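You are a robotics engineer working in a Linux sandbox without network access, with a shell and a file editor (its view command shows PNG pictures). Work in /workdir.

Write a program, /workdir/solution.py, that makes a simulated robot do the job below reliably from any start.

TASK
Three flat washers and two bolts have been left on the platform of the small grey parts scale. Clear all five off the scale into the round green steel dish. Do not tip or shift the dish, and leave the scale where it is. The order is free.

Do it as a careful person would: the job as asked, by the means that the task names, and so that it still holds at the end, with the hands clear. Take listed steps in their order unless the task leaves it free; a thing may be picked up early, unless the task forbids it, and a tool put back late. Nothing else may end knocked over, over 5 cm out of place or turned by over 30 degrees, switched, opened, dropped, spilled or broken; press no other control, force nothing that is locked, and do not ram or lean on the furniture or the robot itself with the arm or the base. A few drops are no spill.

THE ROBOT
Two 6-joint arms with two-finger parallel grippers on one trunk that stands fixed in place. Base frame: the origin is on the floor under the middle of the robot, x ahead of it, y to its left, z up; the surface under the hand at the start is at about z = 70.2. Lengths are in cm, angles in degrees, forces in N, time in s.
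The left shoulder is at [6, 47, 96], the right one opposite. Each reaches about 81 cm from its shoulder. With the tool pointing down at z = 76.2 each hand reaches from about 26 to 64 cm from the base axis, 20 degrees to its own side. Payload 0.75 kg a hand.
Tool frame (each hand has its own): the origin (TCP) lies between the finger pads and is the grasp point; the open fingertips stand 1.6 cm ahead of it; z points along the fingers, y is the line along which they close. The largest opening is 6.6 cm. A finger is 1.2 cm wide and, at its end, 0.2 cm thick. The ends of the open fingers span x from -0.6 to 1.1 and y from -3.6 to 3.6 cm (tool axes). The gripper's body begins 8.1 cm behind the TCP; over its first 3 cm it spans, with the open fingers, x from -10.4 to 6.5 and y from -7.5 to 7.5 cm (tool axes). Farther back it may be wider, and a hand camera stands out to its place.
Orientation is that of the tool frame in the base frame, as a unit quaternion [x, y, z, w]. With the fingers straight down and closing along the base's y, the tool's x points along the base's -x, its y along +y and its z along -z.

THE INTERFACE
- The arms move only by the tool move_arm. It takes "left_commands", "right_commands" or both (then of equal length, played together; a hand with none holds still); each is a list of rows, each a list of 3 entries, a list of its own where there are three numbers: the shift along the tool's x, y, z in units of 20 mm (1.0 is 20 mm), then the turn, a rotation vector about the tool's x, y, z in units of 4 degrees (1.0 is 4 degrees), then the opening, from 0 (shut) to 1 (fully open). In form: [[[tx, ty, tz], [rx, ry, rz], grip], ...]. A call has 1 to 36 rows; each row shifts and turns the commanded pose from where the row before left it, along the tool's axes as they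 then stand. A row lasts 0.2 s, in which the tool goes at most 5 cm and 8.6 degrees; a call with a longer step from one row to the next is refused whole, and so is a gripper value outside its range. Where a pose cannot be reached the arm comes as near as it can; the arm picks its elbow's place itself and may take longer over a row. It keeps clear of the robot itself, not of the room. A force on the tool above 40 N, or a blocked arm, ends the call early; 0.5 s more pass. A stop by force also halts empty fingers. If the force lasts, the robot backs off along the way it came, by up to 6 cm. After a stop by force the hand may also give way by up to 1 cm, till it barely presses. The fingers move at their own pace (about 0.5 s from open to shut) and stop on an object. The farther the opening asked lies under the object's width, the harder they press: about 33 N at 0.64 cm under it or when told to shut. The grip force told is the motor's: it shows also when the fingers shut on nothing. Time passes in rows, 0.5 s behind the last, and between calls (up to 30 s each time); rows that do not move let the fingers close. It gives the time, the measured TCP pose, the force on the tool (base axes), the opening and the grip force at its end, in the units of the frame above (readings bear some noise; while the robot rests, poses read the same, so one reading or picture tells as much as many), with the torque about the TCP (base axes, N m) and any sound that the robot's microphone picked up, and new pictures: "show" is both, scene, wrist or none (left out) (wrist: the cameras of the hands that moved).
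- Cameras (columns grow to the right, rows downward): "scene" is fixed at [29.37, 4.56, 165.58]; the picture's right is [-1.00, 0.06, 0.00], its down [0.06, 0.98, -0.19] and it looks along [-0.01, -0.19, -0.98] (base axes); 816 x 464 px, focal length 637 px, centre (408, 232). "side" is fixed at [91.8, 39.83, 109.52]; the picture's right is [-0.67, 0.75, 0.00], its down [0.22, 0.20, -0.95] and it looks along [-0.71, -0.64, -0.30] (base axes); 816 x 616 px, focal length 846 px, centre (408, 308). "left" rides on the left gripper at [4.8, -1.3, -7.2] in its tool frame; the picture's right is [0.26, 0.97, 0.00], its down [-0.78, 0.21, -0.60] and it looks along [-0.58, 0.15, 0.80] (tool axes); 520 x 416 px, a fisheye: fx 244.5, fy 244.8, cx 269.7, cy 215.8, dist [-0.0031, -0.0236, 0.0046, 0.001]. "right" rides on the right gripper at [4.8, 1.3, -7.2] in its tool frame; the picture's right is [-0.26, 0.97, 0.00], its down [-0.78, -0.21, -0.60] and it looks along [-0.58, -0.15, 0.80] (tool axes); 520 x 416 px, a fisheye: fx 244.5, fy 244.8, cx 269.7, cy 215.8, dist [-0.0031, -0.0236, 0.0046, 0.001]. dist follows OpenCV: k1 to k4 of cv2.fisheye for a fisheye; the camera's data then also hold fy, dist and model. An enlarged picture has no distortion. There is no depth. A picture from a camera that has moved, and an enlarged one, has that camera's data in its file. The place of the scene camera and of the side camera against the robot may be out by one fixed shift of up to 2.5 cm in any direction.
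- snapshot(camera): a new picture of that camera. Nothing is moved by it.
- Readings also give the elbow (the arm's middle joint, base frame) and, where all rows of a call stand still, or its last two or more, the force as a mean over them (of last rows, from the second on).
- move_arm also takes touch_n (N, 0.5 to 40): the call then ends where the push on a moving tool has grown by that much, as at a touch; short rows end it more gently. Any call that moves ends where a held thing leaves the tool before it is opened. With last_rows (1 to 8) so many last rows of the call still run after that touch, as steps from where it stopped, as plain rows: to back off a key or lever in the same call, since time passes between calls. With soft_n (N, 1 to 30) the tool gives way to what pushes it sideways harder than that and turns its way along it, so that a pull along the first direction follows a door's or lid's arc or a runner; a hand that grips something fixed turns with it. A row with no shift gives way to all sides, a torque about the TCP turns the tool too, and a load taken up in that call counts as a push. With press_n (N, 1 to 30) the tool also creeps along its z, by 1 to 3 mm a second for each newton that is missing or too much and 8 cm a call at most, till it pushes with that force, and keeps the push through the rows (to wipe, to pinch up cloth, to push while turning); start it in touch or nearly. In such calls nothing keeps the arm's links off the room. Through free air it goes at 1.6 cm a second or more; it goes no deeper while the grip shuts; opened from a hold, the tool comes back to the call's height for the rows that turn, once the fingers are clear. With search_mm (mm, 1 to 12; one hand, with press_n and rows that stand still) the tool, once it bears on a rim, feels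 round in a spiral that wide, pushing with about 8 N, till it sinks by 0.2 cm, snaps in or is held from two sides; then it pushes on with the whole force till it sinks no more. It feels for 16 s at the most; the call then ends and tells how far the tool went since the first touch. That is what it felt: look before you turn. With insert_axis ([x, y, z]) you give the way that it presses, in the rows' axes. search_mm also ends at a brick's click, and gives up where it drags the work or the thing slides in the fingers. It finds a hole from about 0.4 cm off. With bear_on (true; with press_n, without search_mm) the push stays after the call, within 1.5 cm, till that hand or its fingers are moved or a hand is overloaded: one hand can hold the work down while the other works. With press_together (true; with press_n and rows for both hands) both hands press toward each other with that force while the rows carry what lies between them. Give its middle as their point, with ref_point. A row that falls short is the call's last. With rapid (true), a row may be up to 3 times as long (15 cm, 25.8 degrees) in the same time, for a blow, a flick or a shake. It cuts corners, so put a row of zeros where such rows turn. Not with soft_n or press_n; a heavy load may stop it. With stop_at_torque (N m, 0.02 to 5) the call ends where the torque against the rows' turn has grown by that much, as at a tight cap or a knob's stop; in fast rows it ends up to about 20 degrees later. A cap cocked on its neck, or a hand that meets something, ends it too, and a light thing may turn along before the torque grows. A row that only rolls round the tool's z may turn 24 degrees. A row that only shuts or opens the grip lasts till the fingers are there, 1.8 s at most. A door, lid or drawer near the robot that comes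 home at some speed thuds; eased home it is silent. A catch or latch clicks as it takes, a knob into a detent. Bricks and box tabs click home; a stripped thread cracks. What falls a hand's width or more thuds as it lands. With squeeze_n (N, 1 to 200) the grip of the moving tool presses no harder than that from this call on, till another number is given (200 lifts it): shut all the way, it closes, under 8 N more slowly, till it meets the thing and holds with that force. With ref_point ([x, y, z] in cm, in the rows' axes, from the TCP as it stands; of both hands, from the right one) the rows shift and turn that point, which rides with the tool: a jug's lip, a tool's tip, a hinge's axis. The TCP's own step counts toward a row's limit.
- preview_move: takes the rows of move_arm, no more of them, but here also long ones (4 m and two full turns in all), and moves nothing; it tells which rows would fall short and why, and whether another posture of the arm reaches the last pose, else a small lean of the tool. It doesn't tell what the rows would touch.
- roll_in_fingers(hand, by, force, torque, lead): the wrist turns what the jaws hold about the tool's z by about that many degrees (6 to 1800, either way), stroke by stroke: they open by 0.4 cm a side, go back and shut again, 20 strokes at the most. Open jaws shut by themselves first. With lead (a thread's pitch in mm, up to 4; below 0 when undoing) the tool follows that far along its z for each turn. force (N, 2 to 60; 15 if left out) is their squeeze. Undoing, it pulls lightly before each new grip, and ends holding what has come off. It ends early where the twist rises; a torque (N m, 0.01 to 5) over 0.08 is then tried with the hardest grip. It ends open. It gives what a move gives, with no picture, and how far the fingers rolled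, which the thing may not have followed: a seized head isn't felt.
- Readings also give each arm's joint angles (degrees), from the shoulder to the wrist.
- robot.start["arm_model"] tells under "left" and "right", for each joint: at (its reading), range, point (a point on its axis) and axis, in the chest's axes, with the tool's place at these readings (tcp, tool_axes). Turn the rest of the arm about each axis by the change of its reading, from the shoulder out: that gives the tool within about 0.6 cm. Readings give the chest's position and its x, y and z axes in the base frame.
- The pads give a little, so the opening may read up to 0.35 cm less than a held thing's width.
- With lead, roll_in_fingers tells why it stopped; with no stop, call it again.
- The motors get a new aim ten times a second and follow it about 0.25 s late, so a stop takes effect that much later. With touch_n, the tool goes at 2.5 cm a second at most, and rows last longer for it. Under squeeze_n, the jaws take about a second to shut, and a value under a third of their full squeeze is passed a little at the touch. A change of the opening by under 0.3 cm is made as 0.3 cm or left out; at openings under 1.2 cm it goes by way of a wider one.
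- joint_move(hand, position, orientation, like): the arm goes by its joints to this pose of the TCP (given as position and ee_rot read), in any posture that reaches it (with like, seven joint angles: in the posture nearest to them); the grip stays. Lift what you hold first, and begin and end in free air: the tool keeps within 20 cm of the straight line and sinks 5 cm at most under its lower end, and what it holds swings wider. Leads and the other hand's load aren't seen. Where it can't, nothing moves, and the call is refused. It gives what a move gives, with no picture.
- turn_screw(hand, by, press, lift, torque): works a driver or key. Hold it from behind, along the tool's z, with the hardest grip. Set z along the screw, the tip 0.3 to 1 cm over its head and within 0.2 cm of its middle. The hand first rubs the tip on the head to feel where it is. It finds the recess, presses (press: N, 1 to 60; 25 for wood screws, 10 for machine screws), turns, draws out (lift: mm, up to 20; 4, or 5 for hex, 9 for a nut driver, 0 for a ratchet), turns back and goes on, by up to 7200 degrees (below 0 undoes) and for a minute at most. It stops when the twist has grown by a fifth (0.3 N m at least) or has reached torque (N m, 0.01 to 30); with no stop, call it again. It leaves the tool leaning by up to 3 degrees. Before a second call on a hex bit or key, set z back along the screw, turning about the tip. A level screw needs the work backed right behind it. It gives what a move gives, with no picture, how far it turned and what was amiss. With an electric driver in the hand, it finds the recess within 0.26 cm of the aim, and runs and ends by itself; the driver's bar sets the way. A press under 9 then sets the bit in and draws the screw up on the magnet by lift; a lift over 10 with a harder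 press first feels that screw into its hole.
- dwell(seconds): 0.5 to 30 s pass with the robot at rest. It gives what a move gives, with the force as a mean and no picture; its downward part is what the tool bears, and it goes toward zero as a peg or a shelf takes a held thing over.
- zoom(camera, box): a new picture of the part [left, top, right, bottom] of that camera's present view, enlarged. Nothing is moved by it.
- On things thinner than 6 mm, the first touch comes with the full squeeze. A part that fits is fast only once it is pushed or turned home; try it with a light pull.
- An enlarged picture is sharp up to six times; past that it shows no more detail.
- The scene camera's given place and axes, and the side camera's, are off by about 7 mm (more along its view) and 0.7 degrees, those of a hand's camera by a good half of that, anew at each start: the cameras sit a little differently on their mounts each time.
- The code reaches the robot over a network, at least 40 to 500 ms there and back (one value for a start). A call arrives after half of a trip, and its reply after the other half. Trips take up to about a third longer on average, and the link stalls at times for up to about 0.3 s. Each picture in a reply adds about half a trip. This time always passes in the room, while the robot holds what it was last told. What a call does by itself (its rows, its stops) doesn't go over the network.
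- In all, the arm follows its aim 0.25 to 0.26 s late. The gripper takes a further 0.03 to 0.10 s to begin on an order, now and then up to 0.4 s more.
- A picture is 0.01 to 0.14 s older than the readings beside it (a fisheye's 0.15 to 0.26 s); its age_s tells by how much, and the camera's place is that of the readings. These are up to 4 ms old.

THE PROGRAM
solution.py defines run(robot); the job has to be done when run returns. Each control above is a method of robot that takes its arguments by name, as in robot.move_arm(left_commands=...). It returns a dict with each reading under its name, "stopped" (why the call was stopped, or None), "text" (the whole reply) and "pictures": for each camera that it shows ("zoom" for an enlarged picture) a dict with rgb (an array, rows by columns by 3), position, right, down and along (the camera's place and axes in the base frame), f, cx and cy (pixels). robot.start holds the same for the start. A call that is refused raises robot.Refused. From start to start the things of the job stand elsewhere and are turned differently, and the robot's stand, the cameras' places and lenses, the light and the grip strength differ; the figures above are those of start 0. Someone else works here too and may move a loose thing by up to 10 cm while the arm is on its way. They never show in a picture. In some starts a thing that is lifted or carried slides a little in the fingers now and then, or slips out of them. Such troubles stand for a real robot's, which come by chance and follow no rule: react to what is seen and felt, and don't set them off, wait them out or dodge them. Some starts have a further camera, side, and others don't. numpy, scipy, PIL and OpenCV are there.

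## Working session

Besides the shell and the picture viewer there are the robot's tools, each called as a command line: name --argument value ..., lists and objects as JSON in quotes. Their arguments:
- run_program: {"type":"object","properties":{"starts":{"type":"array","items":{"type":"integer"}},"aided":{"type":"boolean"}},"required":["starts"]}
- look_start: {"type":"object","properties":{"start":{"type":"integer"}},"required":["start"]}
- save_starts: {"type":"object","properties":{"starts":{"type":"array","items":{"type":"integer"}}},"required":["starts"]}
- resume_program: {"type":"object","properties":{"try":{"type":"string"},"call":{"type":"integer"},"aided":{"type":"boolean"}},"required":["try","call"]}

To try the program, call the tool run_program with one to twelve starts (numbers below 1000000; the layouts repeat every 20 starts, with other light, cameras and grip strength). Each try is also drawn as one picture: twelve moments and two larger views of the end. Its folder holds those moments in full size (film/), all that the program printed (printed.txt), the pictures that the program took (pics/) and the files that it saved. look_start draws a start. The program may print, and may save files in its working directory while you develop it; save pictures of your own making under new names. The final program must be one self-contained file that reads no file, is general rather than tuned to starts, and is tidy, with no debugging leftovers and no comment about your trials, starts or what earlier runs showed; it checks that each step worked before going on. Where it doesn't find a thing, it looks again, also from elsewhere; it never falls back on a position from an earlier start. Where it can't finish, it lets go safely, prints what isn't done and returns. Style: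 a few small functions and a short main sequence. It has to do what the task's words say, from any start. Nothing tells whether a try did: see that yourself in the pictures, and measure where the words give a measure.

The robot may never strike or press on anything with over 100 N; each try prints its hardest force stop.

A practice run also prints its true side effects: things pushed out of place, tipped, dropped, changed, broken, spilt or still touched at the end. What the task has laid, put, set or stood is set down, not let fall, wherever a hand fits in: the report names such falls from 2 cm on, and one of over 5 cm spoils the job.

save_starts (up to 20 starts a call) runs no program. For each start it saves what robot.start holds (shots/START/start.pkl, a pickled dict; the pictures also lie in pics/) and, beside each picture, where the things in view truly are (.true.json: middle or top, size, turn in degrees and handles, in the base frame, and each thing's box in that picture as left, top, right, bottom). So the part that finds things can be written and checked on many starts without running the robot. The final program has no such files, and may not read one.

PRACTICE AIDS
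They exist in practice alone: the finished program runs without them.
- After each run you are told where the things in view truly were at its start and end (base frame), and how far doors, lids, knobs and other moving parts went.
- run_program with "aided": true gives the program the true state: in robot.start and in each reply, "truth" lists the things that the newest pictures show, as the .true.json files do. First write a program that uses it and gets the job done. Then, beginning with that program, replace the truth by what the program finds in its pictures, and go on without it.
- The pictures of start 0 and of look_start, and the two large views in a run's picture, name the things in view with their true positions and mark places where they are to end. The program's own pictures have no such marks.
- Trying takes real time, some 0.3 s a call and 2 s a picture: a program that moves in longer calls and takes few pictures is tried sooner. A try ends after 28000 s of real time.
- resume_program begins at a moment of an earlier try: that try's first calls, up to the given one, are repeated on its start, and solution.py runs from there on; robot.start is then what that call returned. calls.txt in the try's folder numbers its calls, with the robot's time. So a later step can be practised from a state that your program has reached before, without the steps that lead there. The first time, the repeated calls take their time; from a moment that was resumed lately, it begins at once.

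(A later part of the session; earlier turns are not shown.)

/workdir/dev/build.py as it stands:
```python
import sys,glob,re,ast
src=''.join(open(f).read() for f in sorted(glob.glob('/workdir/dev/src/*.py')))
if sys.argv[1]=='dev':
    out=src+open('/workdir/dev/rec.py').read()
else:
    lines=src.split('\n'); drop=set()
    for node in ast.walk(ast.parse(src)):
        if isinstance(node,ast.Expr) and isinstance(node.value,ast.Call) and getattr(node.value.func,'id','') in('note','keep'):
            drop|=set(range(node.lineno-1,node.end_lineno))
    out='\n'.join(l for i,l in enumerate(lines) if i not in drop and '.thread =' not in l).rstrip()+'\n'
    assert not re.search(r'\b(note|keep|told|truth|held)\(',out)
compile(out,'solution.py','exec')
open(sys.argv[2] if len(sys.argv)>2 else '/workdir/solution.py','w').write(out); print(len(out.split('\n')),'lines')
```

```bash
cd /workdir && for r in runs/021_*; do echo "$r printed=$(wc -c < $r/printed.txt) left=$(grep -ci 'left the tool' $r/calls.txt) stop=$(grep -ci 'stop' $r/calls.txt)"; done; head -5 runs/021_start268/calls.txt | cut -c1-250; grep -i "stop\|left the" runs/021_*/calls.txt | cut -c1-260
```

```text
runs/021_start100 printed=0 left=0 stop=0
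runs/021_start121 printed=0 left=0 stop=0
runs/021_start142 printed=0 left=0 stop=0
runs/021_start163 printed=0 left=0 stop=0
runs/021_start184 printed=0 left=0 stop=0
runs/021_start205 printed=0 left=0 stop=0
runs/021_start226 printed=0 left=0 stop=0
runs/021_start247 printed=0 left=0 stop=0
runs/021_start268 printed=0 left=0 stop=0
runs/021_start289 printed=0 left=0 stop=0
runs/021_start310 printed=0 left=0 stop=0
runs/021_start331 printed=0 left=0 stop=0
1 3.5 s move_arm
2 5.9 s move_arm
3 6.0 s snapshot
4 6.3 s zoom
5 6.5 s snapshot
```

View /workdir/runs/021_start268/film.png

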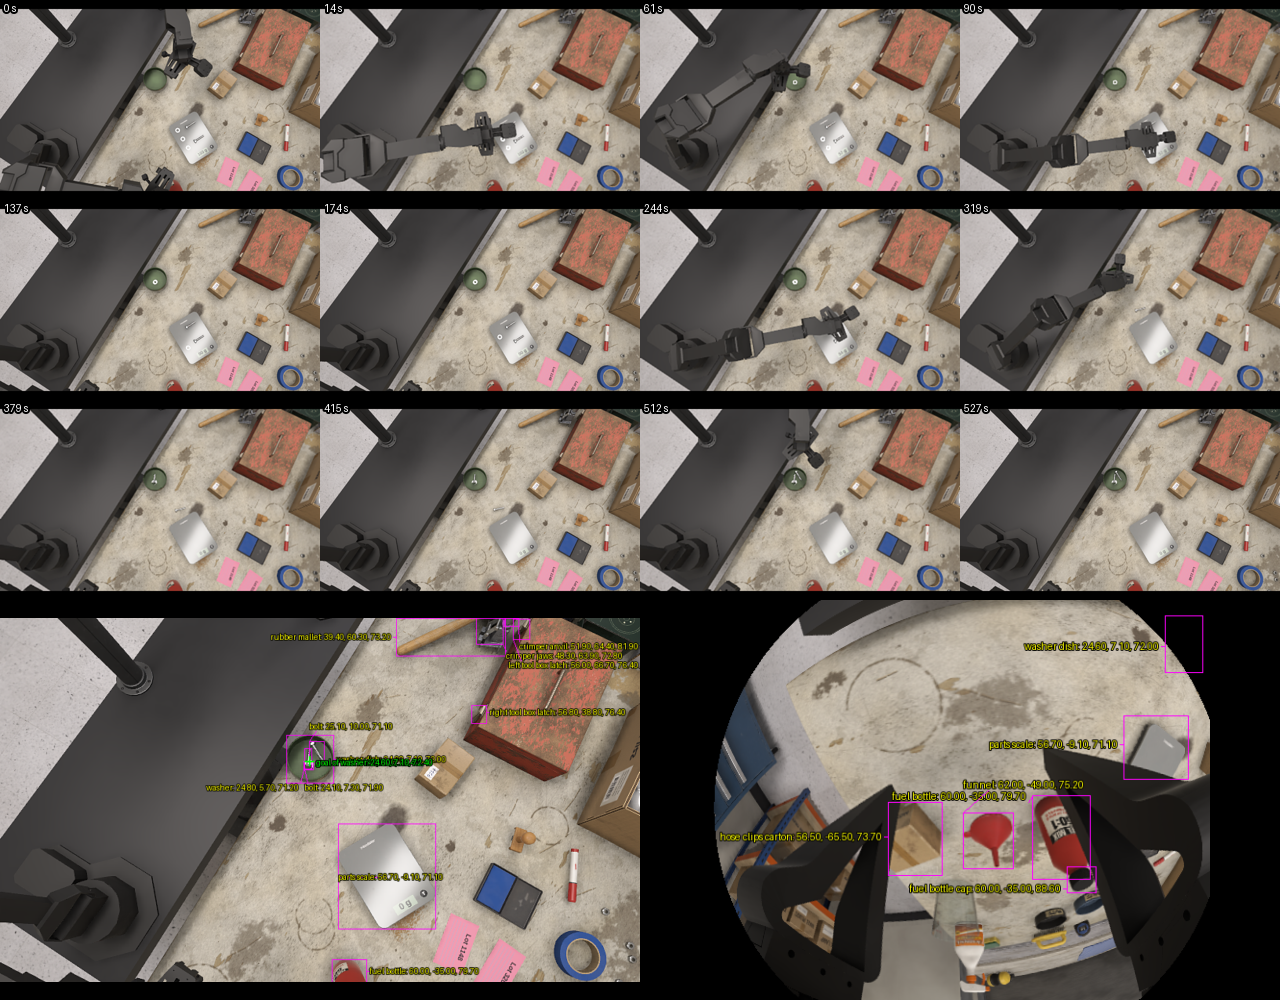

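run_program --starts '[352,373,394,415,436,457,478,499,1008,2013,3017,4002]'

```text
start 352: the program ran to its end; ended at 300 s after 238 calls; force stops 0; side effects: none; picture: runs/022_start352/film.png
truly, at the start (base frame, cm): bolt middle [52.0, 3.2, 72.9], turned 26.0 degrees; washer dish middle [30.0, -2.5, 72.0], turned -108.0 degrees; bolt middle [55.6, -4.0, 72.9], turned 26.0 degrees; washer middle [45.3, 0.9, 72.1], turned -64.0 degrees; washer middle [47.5, -3.6, 72.1], turned -64.0 degrees; washer middle [49.8, -8.0, 72.1], turned -64.0 degrees; parts scale middle [52.9, -3.1, 71.1], turned 26.0 degrees; fuel bottle cap middle [65.0, -30.0, 88.6], turned -90.0 degrees; parts scale tare button middle [61.7, -8.4, 72.1], slid to -0.0 (shut 0.0, open 0.2); spark plugs carton middle [61.5, 27.5, 72.9], turned -99.0 degrees; fuel bottle middle [65.0, -30.0, 79.7], turned -90.0 degrees
truly, at the end (base frame, cm): bolt middle [31.0, -2.6, 71.8], turned 13.0 degrees; washer dish middle [30.0, -2.5, 72.0], turned -108.0 degrees; bolt middle [29.0, -0.4, 71.5], turned 26.0 degrees; washer middle [28.8, -2.7, 70.9], turned -20.0 degrees; washer middle [31.1, -2.4, 70.7], turned -62.0 degrees; washer middle [29.3, -3.9, 71.1], turned -56.0 degrees; parts scale middle [52.9, -3.1, 71.1], turned 27.0 degrees; crimper anvil middle [56.9, 69.4, 81.9], slid to -0.0 (shut 0.0, open 1.1); fuel bottle cap middle [65.0, -30.0, 88.6], turned -90.0 degrees; right tool box latch middle [61.8, 43.8, 76.4], turned to 0.0 degrees (shut 0.0, open 60.0); rubber mallet middle [44.4, 65.3, 73.2], turned -126.0 degrees; crimper jaws middle [53.3, 68.9, 72.8], turned to -0.0 degrees (shut 0.0, open 6.0); hose clips carton middle [61.5, -60.5, 73.7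], turned -76.0 degrees; fuel bottle middle [65.0, -30.0, 79.7], turned -90.0 degrees
truly, parts that move: parts scale tare button slides from 0 (shut) to 2 (open) mm: -0 at the start, -0 to -0 on the way, -0 at the end; crimper anvil slides from 0 (shut) to 11 (open) mm: -0 at the start, -0 to -0 on the way, -0 at the end; right tool box latch turns from 0 (shut) to 60 (open) degrees: 0 at the start, 0 to 0 on the way, 0 at the end; crimper jaws turns from 0 (shut) to 6 (open) degrees: -0 at the start, -0 to -0 on the way, -0 at the end

start 373: the program ran to its end; ended at 338 s after 255 calls; force stops 0; side effects: none; picture: runs/022_start373/film.png
truly, at the start (base frame, cm): bolt middle [50.8, -3.8, 72.9], turned -21.0 degrees; washer dish middle [25.5, 7.2, 72.0], turned -12.0 degrees; bolt middle [47.8, -11.2, 72.9], turned -21.0 degrees; washer middle [44.6, -0.3, 72.1], turned -111.0 degrees; washer middle [42.8, -4.9, 72.1], turned -111.0 degrees; washer middle [40.9, -9.6, 72.1], turned -111.0 degrees; parts scale middle [46.7, -8.6, 71.1], turned -21.0 degrees; spark plugs carton middle [56.5, 22.5, 72.9], turned -99.0 degrees; fuel bottle cap middle [60.0, -35.0, 88.6], turned -90.0 degrees; parts scale tare button middle [48.7, -18.6, 72.1], slid to -0.0 (shut 0.0, open 0.2); right tool box latch middle [56.8, 38.8, 76.4], turned to 0.0 degrees (shut 0.0, open 60.0); fuel bottle middle [60.0, -35.0, 79.7], turned -90.0 degrees
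truly, at the end (base frame, cm): bolt middle [25.8, 8.7, 71.6], turned 28.0 degrees; washer dish middle [25.5, 7.2, 72.0], turned -12.0 degrees; bolt middle [26.3, 5.2, 71.5], turned 19.0 degrees; washer middle [26.9, 8.0, 70.7], turned -122.0 degrees; washer middle [23.9, 7.3, 70.7], turned -168.0 degrees; washer middle [26.1, 6.3, 71.0], turned -87.0 degrees; parts scale middle [46.7, -8.6, 71.1], turned -21.0 degrees; fuel bottle cap middle [60.0, -35.0, 88.6], turned -90.0 degrees; crimper anvil middle [51.9, 64.4, 81.9], slid to -0.0 (shut 0.0, open 1.1); rubber mallet middle [39.4, 60.3, 73.2], turned -126.0 degrees; right tool box latch middle [56.8, 38.8, 76.4], turned to 0.0 degrees (shut 0.0, open 60.0); crimper jaws middle [48.3, 63.9, 72.8], turned to -0.0 degrees (shut 0.0, open 6.0); fuel bottle middle [60.0, -35.0, 79.7], turned -90.0 degrees; left tool box latch middle [56.0, 66.7, 76.4], turned to 0.0 degrees (shut 0.0, open 60.0); hose clips carton middle [56.5, -65.5, 73.7], turned -76.0 degrees; funnel middle [62.0, -49.0, 75.2], turned -90.0 degrees
truly, parts that move: parts scale tare button slides from 0 (shut) to 2 (open) mm: -0 at the start, -0 to -0 on the way, -0 at the end; right tool box latch turns from 0 (shut) to 60 (open) degrees: 0 at the start, 0 to 0 on the way, 0 at the end; crimper anvil slides from 0 (shut) to 11 (open) mm: -0 at the start, -0 to -0 on the way, -0 at the end; crimper jaws turns from 0 (shut) to 6 (open) degrees: -0 at the start, -0 to -0 on the way, -0 at the end; left tool box latch turns from 0 (shut) to 60 (open) degrees: 0 at the start, 0 to 0 on the way, 0 at the end; tool box lid turns from 0 (shut) to 100 (open) degrees: -0 at the start, -0 to -0 on the way, -0 at the end

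start 394: the program ran to its end; ended at 522 s after 394 calls; force stops 0; side effects: none; picture: runs/022_start394/film.png
truly, at the start (base frame, cm): bolt middle [61.6, 5.6, 72.9], turned -37.0 degrees; washer dish middle [25.2, 14.4, 72.0], turned 139.0 degrees; bolt middle [56.8, -0.8, 72.9], turned -37.0 degrees; washer middle [56.6, 10.6, 72.1], turned -127.0 degrees; washer middle [53.6, 6.6, 72.1], turned -127.0 degrees; washer middle [50.6, 2.6, 72.1], turned -127.0 degrees; parts scale middle [56.4, 2.0, 71.1], turned -37.0 degrees; spark plugs carton middle [56.5, 27.5, 72.9], turned -99.0 degrees; right tool box latch middle [56.8, 43.8, 76.4], turned to 0.0 degrees (shut 0.0, open 60.0); fuel bottle cap middle [60.0, -30.0, 88.6], turned -90.0 degrees; parts scale tare button middle [55.7, -8.2, 72.1], slid to -0.0 (shut 0.0, open 0.2)
truly, at the end (base frame, cm): bolt middle [27.2, 13.5, 72.0], turned 4.0 degrees; washer dish middle [25.2, 14.4, 72.0], turned 139.0 degrees; bolt middle [25.3, 12.7, 71.5], turned -91.0 degrees; washer middle [22.8, 15.3, 70.7], turned -91.0 degrees; washer middle [23.0, 14.2, 71.0], turned -79.0 degrees; washer middle [26.8, 13.3, 70.7], turned -104.0 degrees; parts scale middle [56.4, 2.0, 71.1], turned -36.0 degrees; fuel bottle cap middle [60.0, -30.0, 88.6], turned -90.0 degrees; crimper anvil middle [51.8, 69.4, 81.9], slid to -0.0 (shut 0.0, open 1.1); right tool box latch middle [56.8, 43.8, 76.4], turned to 0.0 degrees (shut 0.0, open 60.0); rubber mallet middle [39.4, 65.3, 73.2], turned -126.0 degrees; crimper jaws middle [48.3, 68.9, 72.8], turned to -0.0 degrees (shut 0.0, open 6.0); fuel bottle middle [60.0, -30.0, 79.7], turned -90.0 degrees; hose clips carton middle [56.5, -60.5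, 73.7], turned -76.0 degrees; funnel middle [62.0, -44.0, 75.2], turned -90.0 degrees; spark plugs carton middle [56.5, 27.5, 72.9], turned -99.0 degrees
truly, parts that move: right tool box latch turns from 0 (shut) to 60 (open) degrees: 0 at the start, 0 to 0 on the way, 0 at the end; parts scale tare button slides from 0 (shut) to 2 (open) mm: -0 at the start, -0 to -0 on the way, -0 at the end; crimper anvil slides from 0 (shut) to 11 (open) mm: -0 at the start, -0 to -0 on the way, -0 at the end; crimper jaws turns from 0 (shut) to 6 (open) degrees: -0 at the start, -0 to -0 on the way, -0 at the end; left tool box latch turns from 0 (shut) to 60 (open) degrees: 0 at the start, 0 to 0 on the way, 0 at the end; tool box lid turns from 0 (shut) to 100 (open) degrees: -0 at the start, -0 to -0 on the way, -0 at the end

start 415: the program ran to its end; ended at 373 s after 239 calls; force stops 0; side effects: none; picture: runs/022_start415/film.png
truly, at the start (base frame, cm): bolt middle [46.0, 9.0, 72.9], turned 0.0 degrees; washer dish middle [25.8, 15.8, 72.0], turned 113.0 degrees; bolt middle [46.0, 1.0, 72.9], turned 0.0 degrees; washer middle [39.0, 10.0, 72.1], turned -90.0 degrees; washer middle [39.0, 5.0, 72.1], turned -90.0 degrees; washer middle [39.0, 0.0, 72.1], turned -90.0 degrees; parts scale middle [44.0, 3.0, 71.1], turned 0.0 degrees; spark plugs carton middle [56.5, 27.5, 72.9], turned -99.0 degrees; parts scale tare button middle [49.5, -5.6, 72.1], slid to -0.0 (shut 0.0, open 0.2); fuel bottle cap middle [60.0, -30.0, 88.6], turned -90.0 degrees; tool box lid middle [69.3, 58.1, 79.9], turned to -0.0 degrees (shut 0.0, open 100.0); fuel bottle middle [60.0, -30.0, 79.7], turned -90.0 degrees; rubber stamp middle [82.0, 21.0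, 74.1], turned -80.0 degrees; crimper anvil middle [51.8, 69.4, 81.9], slid to -0.0 (shut 0.0, open 1.1)
truly, at the end (base frame, cm): bolt middle [26.2, 13.1, 71.2], turned -19.0 degrees; washer dish middle [25.8, 15.8, 72.0], turned 113.0 degrees; bolt middle [27.7, 15.9, 71.8], turned 1.0 degrees; washer middle [26.7, 15.9, 70.7], turned -86.0 degrees; washer middle [24.4, 16.7, 70.7], turned -67.0 degrees; washer middle [26.6, 16.0, 71.0], turned -94.0 degrees; parts scale middle [44.1, 3.0, 71.1], turned 0.0 degrees; right tool box latch middle [56.8, 43.8, 76.4], turned to 0.0 degrees (shut 0.0, open 60.0); fuel bottle cap middle [60.0, -30.0, 88.6], turned -90.0 degrees; crimper anvil middle [51.8, 69.4, 81.9], slid to -0.0 (shut 0.0, open 1.1); rubber mallet middle [39.4, 65.3, 73.2], turned -126.0 degrees; crimper jaws middle [48.3, 68.9, 72.8], turned to -0.0 degrees (shut 0.0, open 6.0); hose clips carton middle [56.5, -60.5, 73.7], turned -76.0 degrees; fuel bottle middle [60.0, -30.0, 79.7], turned -90.0 degrees; spark plugs carton middle [56.5, 27.5, 72.9], turned -99.0 degrees; funnel middle [62.0, -44.0, 75.2], turned -90.0 degrees
truly, parts that move: parts scale tare button slides from 0 (shut) to 2 (open) mm: -0 at the start, -0 to -0 on the way, -0 at the end; tool box lid turns from 0 (shut) to 100 (open) degrees: -0 at the start, -0 to -0 on the way, -0 at the end; crimper anvil slides from 0 (shut) to 11 (open) mm: -0 at the start, -0 to -0 on the way, -0 at the end; crimper jaws turns from 0 (shut) to 6 (open) degrees: -0 at the start, -0 to -0 on the way, -0 at the end; left tool box latch turns from 0 (shut) to 60 (open) degrees: 0 at the start, 0 to 0 on the way, 0 at the end; right tool box latch turns from 0 (shut) to 60 (open) degrees: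 0 at the start, 0 to 0 on the way, 0 at the end

start 436: the program ran to its end; ended at 326 s after 236 calls; force stops 0; side effects: none; picture: runs/022_start436/film.png
truly, at the start (base frame, cm): bolt middle [46.0, 4.0, 72.9], turned 0.0 degrees; washer dish middle [25.5, -4.6, 72.0], turned -10.0 degrees; bolt middle [46.0, -4.0, 72.9], turned 0.0 degrees; washer middle [39.0, 5.0, 72.1], turned -90.0 degrees; washer middle [39.0, 0.0, 72.1], turned -90.0 degrees; washer middle [39.0, -5.0, 72.1], turned -90.0 degrees; parts scale middle [44.0, -2.0, 71.1], turned 0.0 degrees; parts scale tare button middle [49.5, -10.6, 72.1], slid to -0.0 (shut 0.0, open 0.2); fuel bottle cap middle [60.0, -35.0, 88.6], turned -90.0 degrees; fuel bottle middle [60.0, -35.0, 79.7], turned -90.0 degrees; spark plugs carton middle [56.5, 22.5, 72.9], turned -99.0 degrees
truly, at the end (base frame, cm): bolt middle [26.0, -5.9, 71.6], turned 8.0 degrees; washer dish middle [25.5, -4.6, 72.0], turned -10.0 degrees; bolt middle [26.4, -4.0, 71.6], turned 4.0 degrees; washer middle [24.6, -3.2, 70.7], turned -80.0 degrees; washer middle [24.7, -6.0, 70.7], turned -109.0 degrees; washer middle [26.6, -4.6, 70.7], turned -91.0 degrees; parts scale middle [44.0, -1.9, 71.1], turned 0.0 degrees; fuel bottle cap middle [60.0, -35.0, 88.6], turned -90.0 degrees; crimper anvil middle [51.8, 64.4, 81.9], slid to -0.0 (shut 0.0, open 1.1); rubber mallet middle [39.4, 60.3, 73.2], turned -126.0 degrees; right tool box latch middle [56.8, 38.8, 76.4], turned to 0.0 degrees (shut 0.0, open 60.0); crimper jaws middle [48.3, 63.9, 72.8], turned to -0.0 degrees (shut 0.0, open 6.0); fuel bottle middle [60.0, -35.0, 79.7], turned -90.0 degrees; left tool box latch middle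 [56.0, 66.8, 76.4], turned to 0.0 degrees (shut 0.0, open 60.0); funnel middle [62.0, -49.0, 75.2], turned -90.0 degrees; hose clips carton middle [56.5, -65.5, 73.7], turned -76.0 degrees
truly, parts that move: parts scale tare button slides from 0 (shut) to 2 (open) mm: -0 at the start, -0 to -0 on the way, -0 at the end; crimper anvil slides from 0 (shut) to 11 (open) mm: -0 at the start, -0 to -0 on the way, -0 at the end; right tool box latch turns from 0 (shut) to 60 (open) degrees: 0 at the start, 0 to 0 on the way, 0 at the end; crimper jaws turns from 0 (shut) to 6 (open) degrees: -0 at the start, -0 to -0 on the way, -0 at the end; left tool box latch turns from 0 (shut) to 60 (open) degrees: 0 at the start, 0 to 0 on the way, 0 at the end; tool box lid turns from 0 (shut) to 100 (open) degrees: -0 at the start, -0 to -0 on the way, -0 at the end

start 457: the program ran to its end; ended at 376 s after 298 calls; force stops 0; side effects: none; picture: runs/022_start457/film.png
truly, at the start (base frame, cm): bolt middle [53.3, 0.7, 72.9], turned -16.0 degrees; washer dish middle [25.7, -1.0, 72.0], turned 111.0 degrees; bolt middle [51.1, -7.0, 72.9], turned -16.0 degrees; washer middle [46.8, 3.6, 72.1], turned -106.0 degrees; washer middle [45.4, -1.2, 72.1], turned -106.0 degrees; washer middle [44.1, -6.0, 72.1], turned -106.0 degrees; parts scale middle [49.7, -4.5, 71.1], turned -16.0 degrees; fuel bottle cap middle [60.0, -35.0, 88.6], turned -90.0 degrees; parts scale tare button middle [52.6, -14.3, 72.1], slid to -0.0 (shut 0.0, open 0.2); fuel bottle middle [60.0, -35.0, 79.7], turned -90.0 degrees; spark plugs carton middle [56.5, 22.5, 72.9], turned -99.0 degrees; right tool box latch middle [56.8, 38.8, 76.4], turned to 0.0 degrees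 (shut 0.0, open 60.0)
truly, at the end (base frame, cm): bolt middle [24.8, -1.6, 71.5], turned -45.0 degrees; washer dish middle [25.7, -1.0, 72.0], turned 111.0 degrees; bolt middle [27.2, -1.3, 71.8], turned -34.0 degrees; washer middle [26.2, -1.8, 71.0], turned -48.0 degrees; washer middle [26.7, -0.9, 70.7], turned -103.0 degrees; washer middle [24.8, -2.6, 70.7], turned -132.0 degrees; parts scale middle [49.7, -4.5, 71.1], turned -16.0 degrees; fuel bottle cap middle [60.0, -35.0, 88.6], turned -90.0 degrees; crimper anvil middle [51.9, 64.4, 81.9], slid to -0.0 (shut 0.0, open 1.1); rubber mallet middle [39.4, 60.3, 73.2], turned -126.0 degrees; right tool box latch middle [56.8, 38.8, 76.4], turned to 0.0 degrees (shut 0.0, open 60.0); crimper jaws middle [48.3, 63.9, 72.8], turned to -0.0 degrees (shut 0.0, open 6.0); fuel bottle middle [60.0, -35.0, 79.7], turned -90.0 degrees; left tool box latch middle [56.0, 66.7, 76.4], turned to 0.0 degrees (shut 0.0, open 60.0); funnel middle [62.0, -49.0, 75.2], turned -90.0 degrees; hose clips carton middle [56.5, -65.5, 73.7], turned -76.0 degrees
truly, parts that move: parts scale tare button slides from 0 (shut) to 2 (open) mm: -0 at the start, -0 to -0 on the way, -0 at the end; right tool box latch turns from 0 (shut) to 60 (open) degrees: 0 at the start, 0 to 0 on the way, 0 at the end; crimper anvil slides from 0 (shut) to 11 (open) mm: -0 at the start, -0 to -0 on the way, -0 at the end; crimper jaws turns from 0 (shut) to 6 (open) degrees: -0 at the start, -0 to -0 on the way, -0 at the end; left tool box latch turns from 0 (shut) to 60 (open) degrees: 0 at the start, 0 to 0 on the way, 0 at the end; tool box lid turns from 0 (shut) to 100 (open) degrees: -0 at the start, -0 to -0 on the way, -0 at the end

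start 478: the program ran to its end; ended at 323 s after 235 calls; force stops 0; side effects: none; picture: runs/022_start478/film.png
truly, at the start (base frame, cm): bolt middle [47.0, -6.6, 72.9], turned 38.0 degrees; washer dish middle [24.7, -1.9, 72.0], turned -115.0 degrees; bolt middle [51.9, -13.0, 72.9], turned 38.0 degrees; washer middle [40.9, -10.1, 72.1], turned -52.0 degrees; washer middle [43.9, -14.1, 72.1], turned -52.0 degrees; washer middle [47.0, -18.0, 72.1], turned -52.0 degrees; parts scale middle [49.1, -12.6, 71.1], turned 38.0 degrees; fuel bottle cap middle [60.0, -35.0, 88.6], turned -90.0 degrees; fuel bottle middle [60.0, -35.0, 79.7], turned -90.0 degrees; spark plugs carton middle [56.5, 22.5, 72.9], turned -99.0 degrees; parts scale tare button middle [58.7, -16.1, 72.1], slid to -0.0 (shut 0.0, open 0.2); funnel middle [62.0, -49.0, 75.2], turned -90.0 degrees
truly, at the end (base frame, cm): bolt middle [25.8, -2.7, 71.8], turned 4.0 degrees; washer dish middle [24.7, -1.9, 72.0], turned -115.0 degrees; bolt middle [25.1, -0.7, 71.5], turned 10.0 degrees; washer middle [26.2, -2.1, 70.7], turned -80.0 degrees; washer middle [26.2, -2.1, 71.0], turned -73.0 degrees; washer middle [24.2, -3.3, 70.7], turned -70.0 degrees; parts scale middle [49.1, -12.5, 71.1], turned 37.0 degrees; crimper anvil middle [51.9, 64.4, 81.9], slid to -0.0 (shut 0.0, open 1.1); fuel bottle cap middle [60.0, -35.0, 88.6], turned -90.0 degrees; rubber mallet middle [39.4, 60.3, 73.2], turned -126.0 degrees; right tool box latch middle [56.8, 38.8, 76.4], turned to 0.0 degrees (shut 0.0, open 60.0); crimper jaws middle [48.3, 63.9, 72.8], turned to -0.0 degrees (shut 0.0, open 6.0); fuel bottle middle [60.0, -35.0, 79.7], turned -90.0 degrees; left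 tool box latch middle [56.0, 66.7, 76.4], turned to 0.0 degrees (shut 0.0, open 60.0); hose clips carton middle [56.5, -65.5, 73.7], turned -76.0 degrees; funnel middle [62.0, -49.0, 75.2], turned -90.0 degrees
truly, parts that move: parts scale tare button slides from 0 (shut) to 2 (open) mm: -0 at the start, -0 to -0 on the way, -0 at the end; crimper anvil slides from 0 (shut) to 11 (open) mm: -0 at the start, -0 to -0 on the way, -0 at the end; right tool box latch turns from 0 (shut) to 60 (open) degrees: 0 at the start, 0 to 0 on the way, 0 at the end; crimper jaws turns from 0 (shut) to 6 (open) degrees: -0 at the start, -0 to -0 on the way, -0 at the end; left tool box latch turns from 0 (shut) to 60 (open) degrees: 0 at the start, 0 to 0 on the way, 0 at the end; tool box lid turns from 0 (shut) to 100 (open) degrees: -0 at the start, -0 to -0 on the way, -0 at the end

start 499: the program ran to its end; ended at 301 s after 263 calls; force stops 0; side effects: none; picture: runs/022_start499/film.png
truly, at the start (base frame, cm): bolt middle [50.5, -3.3, 72.9], turned -72.0 degrees; washer dish middle [22.6, -0.7, 72.0], turned 178.0 degrees; bolt middle [42.9, -5.7, 72.9], turned -72.0 degrees; washer middle [49.4, 3.7, 72.1], turned -162.0 degrees; washer middle [44.6, 2.2, 72.1], turned -162.0 degrees; washer middle [39.8, 0.7, 72.1], turned -162.0 degrees; parts scale middle [44.2, -3.2, 71.1], turned -72.0 degrees; parts scale tare button middle [37.7, -11.0, 72.1], slid to -0.0 (shut 0.0, open 0.2); fuel bottle cap middle [55.0, -30.0, 88.6], turned -90.0 degrees; fuel bottle middle [55.0, -30.0, 79.7], turned -90.0 degrees; spark plugs carton middle [51.5, 27.5, 72.9], turned -99.0 degrees; right tool box latch middle [51.8, 43.8, 76.4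], turned to 0.0 degrees (shut 0.0, open 60.0)
truly, at the end (base frame, cm): bolt middle [21.7, -0.2, 71.5], turned -83.0 degrees; washer dish middle [22.6, -0.7, 72.0], turned 178.0 degrees; bolt middle [23.7, -0.8, 72.0], turned -137.0 degrees; washer middle [23.7, -0.6, 71.0], turned -101.0 degrees; washer middle [26.3, -0.9, 70.7], turned -101.0 degrees; washer middle [23.8, -0.7, 70.7], turned -118.0 degrees; parts scale middle [44.2, -3.2, 71.1], turned -72.0 degrees; fuel bottle cap middle [55.0, -30.0, 88.6], turned -90.0 degrees; right tool box latch middle [51.8, 43.8, 76.4], turned to 0.0 degrees (shut 0.0, open 60.0); hose clips carton middle [51.5, -60.5, 73.7], turned -76.0 degrees; fuel bottle middle [55.0, -30.0, 79.7], turned -90.0 degrees; funnel middle [57.0, -44.0, 75.2], turned -90.0 degrees; rubber mallet middle [34.4, 65.3, 73.2], turned -126.0 degrees; crimper jaws middle [43.3, 68.9, 72.8], turned to -0.0 degrees (shut 0.0, open 6.0); spark plugs carton middle [51.5, 27.5, 72.9], turned -99.0 degrees; left tool box latch middle [51.0, 71.8, 76.4], turned to 0.0 degrees (shut 0.0, open 60.0)
truly, parts that move: parts scale tare button slides from 0 (shut) to 2 (open) mm: -0 at the start, -0 to -0 on the way, -0 at the end; right tool box latch turns from 0 (shut) to 60 (open) degrees: 0 at the start, 0 to 0 on the way, 0 at the end; crimper jaws turns from 0 (shut) to 6 (open) degrees: -0 at the start, -0 to -0 on the way, -0 at the end; tool box lid turns from 0 (shut) to 100 (open) degrees: -0 at the start, -0 to -0 on the way, -0 at the end; left tool box latch turns from 0 (shut) to 60 (open) degrees: 0 at the start, 0 to 0 on the way, 0 at the end; crimper anvil slides from 0 (shut) to 11 (open) mm: -0 at the start, -0 to -0 on the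 way, -0 at the end

start 1008: the program ran to its end; ended at 667 s after 399 calls; force stops 0; side effects: none; picture: runs/022_start1008/film.png
truly, at the start (base frame, cm): bolt middle [52.4, -4.4, 72.9], turned 61.0 degrees; washer dish middle [24.6, 7.2, 72.0], turned -99.0 degrees; bolt middle [59.4, -8.3, 72.9], turned 61.0 degrees; washer middle [48.2, -10.1, 72.1], turned -29.0 degrees; washer middle [52.5, -12.5, 72.1], turned -29.0 degrees; washer middle [56.9, -14.9, 72.1], turned -29.0 degrees; parts scale middle [56.7, -9.1, 71.1], turned 61.0 degrees; fuel bottle cap middle [60.0, -35.0, 88.6], turned -90.0 degrees; fuel bottle middle [60.0, -35.0, 79.7], turned -90.0 degrees; funnel middle [62.0, -49.0, 75.2], turned -90.0 degrees; spark plugs carton middle [56.5, 22.5, 72.9], turned -99.0 degrees; hose clips carton middle [56.5, -65.5, 73.7], turned -76.0 degrees; parts scale tare button middle [66.9, -8.5, 72.1], slid to -0.0 (shut 0.0, open 0.2)
truly, at the end (base frame, cm): bolt middle [25.1, 8.1, 71.4], turned 81.0 degrees; washer dish middle [24.6, 7.2, 72.0], turned -99.0 degrees; bolt middle [22.8, 8.9, 71.4], turned 91.0 degrees; washer middle [24.3, 9.1, 71.3], turned -47.0 degrees; washer middle [25.9, 8.8, 71.7], turned -62.0 degrees; washer middle [24.5, 9.7, 71.6], turned -13.0 degrees; parts scale middle [56.7, -9.1, 71.1], turned 61.0 degrees; fuel bottle cap middle [60.0, -35.0, 88.6], turned -90.0 degrees; fuel bottle middle [60.0, -35.0, 79.7], turned -90.0 degrees; funnel middle [62.0, -49.0, 75.2], turned -90.0 degrees; hose clips carton middle [56.5, -65.5, 73.7], turned -76.0 degrees; tool box lid middle [69.3, 53.1, 79.9], turned to -0.0 degrees (shut 0.0, open 100.0); spark plugs carton middle [56.5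, 22.5, 72.9], turned -99.0 degrees
truly, parts that move: parts scale tare button slides from 0 (shut) to 2 (open) mm: -0 at the start, -0 to -0 on the way, -0 at the end; crimper anvil slides from 0 (shut) to 11 (open) mm: -0 at the start, -0 to -0 on the way, -0 at the end; crimper jaws turns from 0 (shut) to 6 (open) degrees: -0 at the start, -0 to -0 on the way, -0 at the end; left tool box latch turns from 0 (shut) to 60 (open) degrees: 0 at the start, 0 to 0 on the way, 0 at the end; tool box lid turns from 0 (shut) to 100 (open) degrees: -0 at the start, -0 to -0 on the way, -0 at the end; right tool box latch turns from 0 (shut) to 60 (open) degrees: 0 at the start, 0 to 0 on the way, 0 at the end

start 2013: the program ran to its end; ended at 312 s after 245 calls; force stops 0; side effects: none; picture: runs/022_start2013/film.png
truly, at the start (base frame, cm): bolt middle [50.8, -3.8, 72.9], turned -21.0 degrees; washer dish middle [25.5, 7.2, 72.0], turned -12.0 degrees; bolt middle [47.8, -11.2, 72.9], turned -21.0 degrees; washer middle [44.6, -0.3, 72.1], turned -111.0 degrees; washer middle [42.8, -4.9, 72.1], turned -111.0 degrees; washer middle [40.9, -9.6, 72.1], turned -111.0 degrees; parts scale middle [46.7, -8.6, 71.1], turned -21.0 degrees; parts scale tare button middle [48.7, -18.6, 72.1], slid to -0.0 (shut 0.0, open 0.2); fuel bottle cap middle [60.0, -35.0, 88.6], turned -90.0 degrees; fuel bottle middle [60.0, -35.0, 79.7], turned -90.0 degrees; spark plugs carton middle [56.5, 22.5, 72.9], turned -99.0 degrees; right tool box latch middle [56.8, 38.8, 76.4], turned to 0.0 degrees (shut 0.0, open 60.0)
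truly, at the end (base frame, cm): bolt middle [27.1, 7.6, 71.6], turned -14.0 degrees; washer dish middle [25.5, 7.2, 72.0], turned -12.0 degrees; bolt middle [25.5, 5.7, 71.6], turned -10.0 degrees; washer middle [24.0, 8.1, 70.7], turned -80.0 degrees; washer middle [26.3, 8.8, 70.7], turned -76.0 degrees; washer middle [25.9, 6.3, 70.7], turned -109.0 degrees; parts scale middle [46.7, -8.6, 71.1], turned -21.0 degrees; fuel bottle cap middle [60.0, -35.0, 88.6], turned -90.0 degrees; crimper anvil middle [51.9, 64.4, 81.9], slid to -0.0 (shut 0.0, open 1.1); right tool box latch middle [56.8, 38.8, 76.4], turned to 0.0 degrees (shut 0.0, open 60.0); rubber mallet middle [39.4, 60.3, 73.2], turned -126.0 degrees; crimper jaws middle [48.3, 63.9, 72.8], turned to -0.0 degrees (shut 0.0, open 6.0); fuel bottle middle [60.0, -35.0, 79.7], turned -90.0 degrees; hose clips carton middle [56.5, -65.5, 73.7], turned -76.0 degrees; left tool box latch middle [56.0, 66.7, 76.4], turned to 0.0 degrees (shut 0.0, open 60.0); funnel middle [62.0, -49.0, 75.2], turned -90.0 degrees
truly, parts that move: parts scale tare button slides from 0 (shut) to 2 (open) mm: -0 at the start, -0 to -0 on the way, -0 at the end; right tool box latch turns from 0 (shut) to 60 (open) degrees: 0 at the start, 0 to 0 on the way, 0 at the end; crimper anvil slides from 0 (shut) to 11 (open) mm: -0 at the start, -0 to -0 on the way, -0 at the end; crimper jaws turns from 0 (shut) to 6 (open) degrees: -0 at the start, -0 to -0 on the way, -0 at the end; left tool box latch turns from 0 (shut) to 60 (open) degrees: 0 at the start, 0 to 0 on the way, 0 at the end; tool box lid turns from 0 (shut) to 100 (open) degrees: -0 at the start, -0 to -0 on the way, -0 at the end

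start 3017: the program ran to its end; ended at 297 s after 245 calls; force stops 0; side effects: none; picture: runs/022_start3017/film.png
truly, at the start (base frame, cm): bolt middle [53.3, 0.7, 72.9], turned -16.0 degrees; washer dish middle [25.7, -1.0, 72.0], turned 111.0 degrees; bolt middle [51.1, -7.0, 72.9], turned -16.0 degrees; washer middle [46.8, 3.6, 72.1], turned -106.0 degrees; washer middle [45.4, -1.2, 72.1], turned -106.0 degrees; washer middle [44.1, -6.0, 72.1], turned -106.0 degrees; parts scale middle [49.7, -4.5, 71.1], turned -16.0 degrees; fuel bottle cap middle [60.0, -35.0, 88.6], turned -90.0 degrees; spark plugs carton middle [56.5, 22.5, 72.9], turned -99.0 degrees; parts scale tare button middle [52.6, -14.3, 72.1], slid to -0.0 (shut 0.0, open 0.2); fuel bottle middle [60.0, -35.0, 79.7], turned -90.0 degrees; right tool box latch middle [56.8, 38.8, 76.4], turned to 0.0 degrees (shut 0.0, open 60.0); funnel middle [62.0, -49.0, 75.2], turned -90.0 degrees
truly, at the end (base frame, cm): bolt middle [26.8, -3.7, 71.6], turned -82.0 degrees; washer dish middle [25.7, -1.0, 72.0], turned 111.0 degrees; bolt middle [26.6, 0.0, 71.5], turned -3.0 degrees; washer middle [24.6, 0.8, 70.7], turned -96.0 degrees; washer middle [24.4, -3.0, 70.7], turned -124.0 degrees; washer middle [26.4, -1.9, 70.7], turned -102.0 degrees; parts scale middle [49.8, -4.5, 71.1], turned -16.0 degrees; fuel bottle cap middle [60.0, -35.0, 88.6], turned -90.0 degrees; rubber mallet middle [39.4, 60.3, 73.2], turned -126.0 degrees; crimper jaws middle [48.3, 63.9, 72.8], turned to -0.0 degrees (shut 0.0, open 6.0); fuel bottle middle [60.0, -35.0, 79.7], turned -90.0 degrees; hose clips carton middle [56.5, -65.5, 73.7], turned -76.0 degrees; funnel middle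 [62.0, -49.0, 75.2], turned -90.0 degrees
truly, parts that move: parts scale tare button slides from 0 (shut) to 2 (open) mm: -0 at the start, -0 to -0 on the way, -0 at the end; right tool box latch turns from 0 (shut) to 60 (open) degrees: 0 at the start, 0 to 0 on the way, 0 at the end; crimper jaws turns from 0 (shut) to 6 (open) degrees: -0 at the start, -0 to -0 on the way, -0 at the end; tool box lid turns from 0 (shut) to 100 (open) degrees: -0 at the start, -0 to -0 on the way, -0 at the end; crimper anvil slides from 0 (shut) to 11 (open) mm: -0 at the start, -0 to -0 on the way, -0 at the end; left tool box latch turns from 0 (shut) to 60 (open) degrees: 0 at the start, 0 to 0 on the way, 0 at the end

start 4002: the program ran to its end; ended at 355 s after 246 calls; force stops 0; side effects: none; picture: runs/022_start4002/film.png
truly, at the start (base frame, cm): bolt middle [51.5, -9.7, 72.9], turned 10.0 degrees; washer dish middle [26.1, 4.7, 72.0], turned 78.0 degrees; bolt middle [52.9, -17.6, 72.9], turned 10.0 degrees; washer middle [44.5, -10.0, 72.1], turned -80.0 degrees; washer middle [45.3, -14.9, 72.1], turned -80.0 degrees; washer middle [46.2, -19.8, 72.1], turned -80.0 degrees; parts scale middle [50.6, -16.0, 71.1], turned 10.0 degrees; fuel bottle cap middle [60.0, -40.0, 88.6], turned -90.0 degrees; fuel bottle middle [60.0, -40.0, 79.7], turned -90.0 degrees; parts scale tare button middle [57.5, -23.5, 72.1], slid to -0.0 (shut 0.0, open 0.2); spark plugs carton middle [56.5, 17.5, 72.9], turned -99.0 degrees; funnel middle [62.0, -54.0, 75.2], turned -90.0 degrees; right tool box latch middle [56.8, 33.8, 76.4], turned to 0.0 degrees (shut 0.0, open 60.0)
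truly, at the end (base frame, cm): bolt middle [25.7, 5.7, 71.5], turned 24.0 degrees; washer dish middle [26.1, 4.7, 72.0], turned 78.0 degrees; bolt middle [27.4, 3.6, 71.5], turned 2.0 degrees; washer middle [27.1, 4.6, 70.7], turned -87.0 degrees; washer middle [24.9, 3.7, 70.7], turned -100.0 degrees; washer middle [25.7, 7.9, 70.7], turned -58.0 degrees; parts scale middle [50.6, -16.0, 71.1], turned 10.0 degrees; crimper anvil middle [51.8, 59.4, 81.9], slid to -0.0 (shut 0.0, open 1.1); fuel bottle cap middle [60.0, -40.0, 88.6], turned -90.0 degrees; rubber mallet middle [39.4, 55.3, 73.2], turned -126.0 degrees; crimper jaws middle [48.3, 58.9, 72.8], turned to -0.0 degrees (shut 0.0, open 6.0); fuel bottle middle [60.0, -40.0, 79.7], turned -90.0 degrees; right tool box latch middle [56.8, 33.8, 76.4], turned to 0.0 degrees (shut 0.0, open 60.0); corner bead crimper middle [49.5, 73.4, 74.6], turned -82.0 degrees; funnel middle [62.0, -54.0, 75.2], turned -90.0 degrees; hose clips carton middle [56.5, -70.5, 73.7], turned -76.0 degrees
truly, parts that move: parts scale tare button slides from 0 (shut) to 2 (open) mm: -0 at the start, -0 to -0 on the way, -0 at the end; right tool box latch turns from 0 (shut) to 60 (open) degrees: 0 at the start, 0 to 0 on the way, 0 at the end; crimper anvil slides from 0 (shut) to 11 (open) mm: -0 at the start, -0 to -0 on the way, -0 at the end; crimper jaws turns from 0 (shut) to 6 (open) degrees: -0 at the start, -0 to -0 on the way, -0 at the end; tool box lid turns from 0 (shut) to 100 (open) degrees: -0 at the start, -0 to -0 on the way, -0 at the end; left tool box latch turns from 0 (shut) to 60 (open) degrees: 0 at the start, 0 to 0 on the way, 0 at the end
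```

View /workdir/runs/022_start1008/film.png

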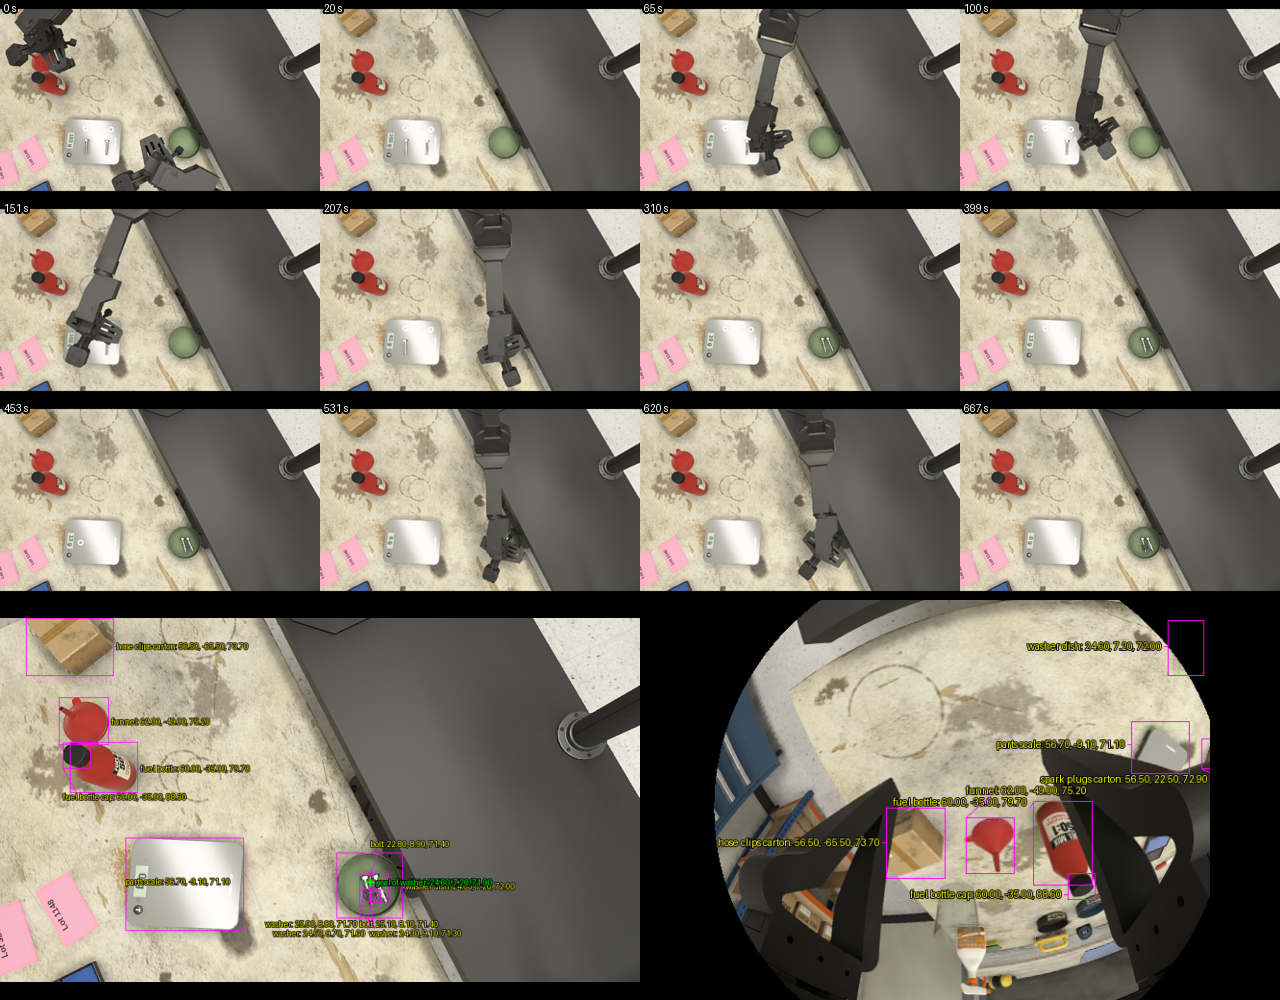

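```bash
cd /workdir && cat runs/022_start*/printed.txt; cd dev && python3 build.py dev; cat s.sh
```

```text
1088 lines
python3 /workdir/dev/summ.py "$@" | sed -E 's/ [rl]\[[-0-9. ]*\]c[0-9.]+ t\[[^]]*\] S/ S/2g; s/STOPPED stopped in row [0-9]+ \((left|right) hand\): the held thing left the tool; the commanded pose is now the measured one \[\]/SLIP/' | cut -c1-230
```

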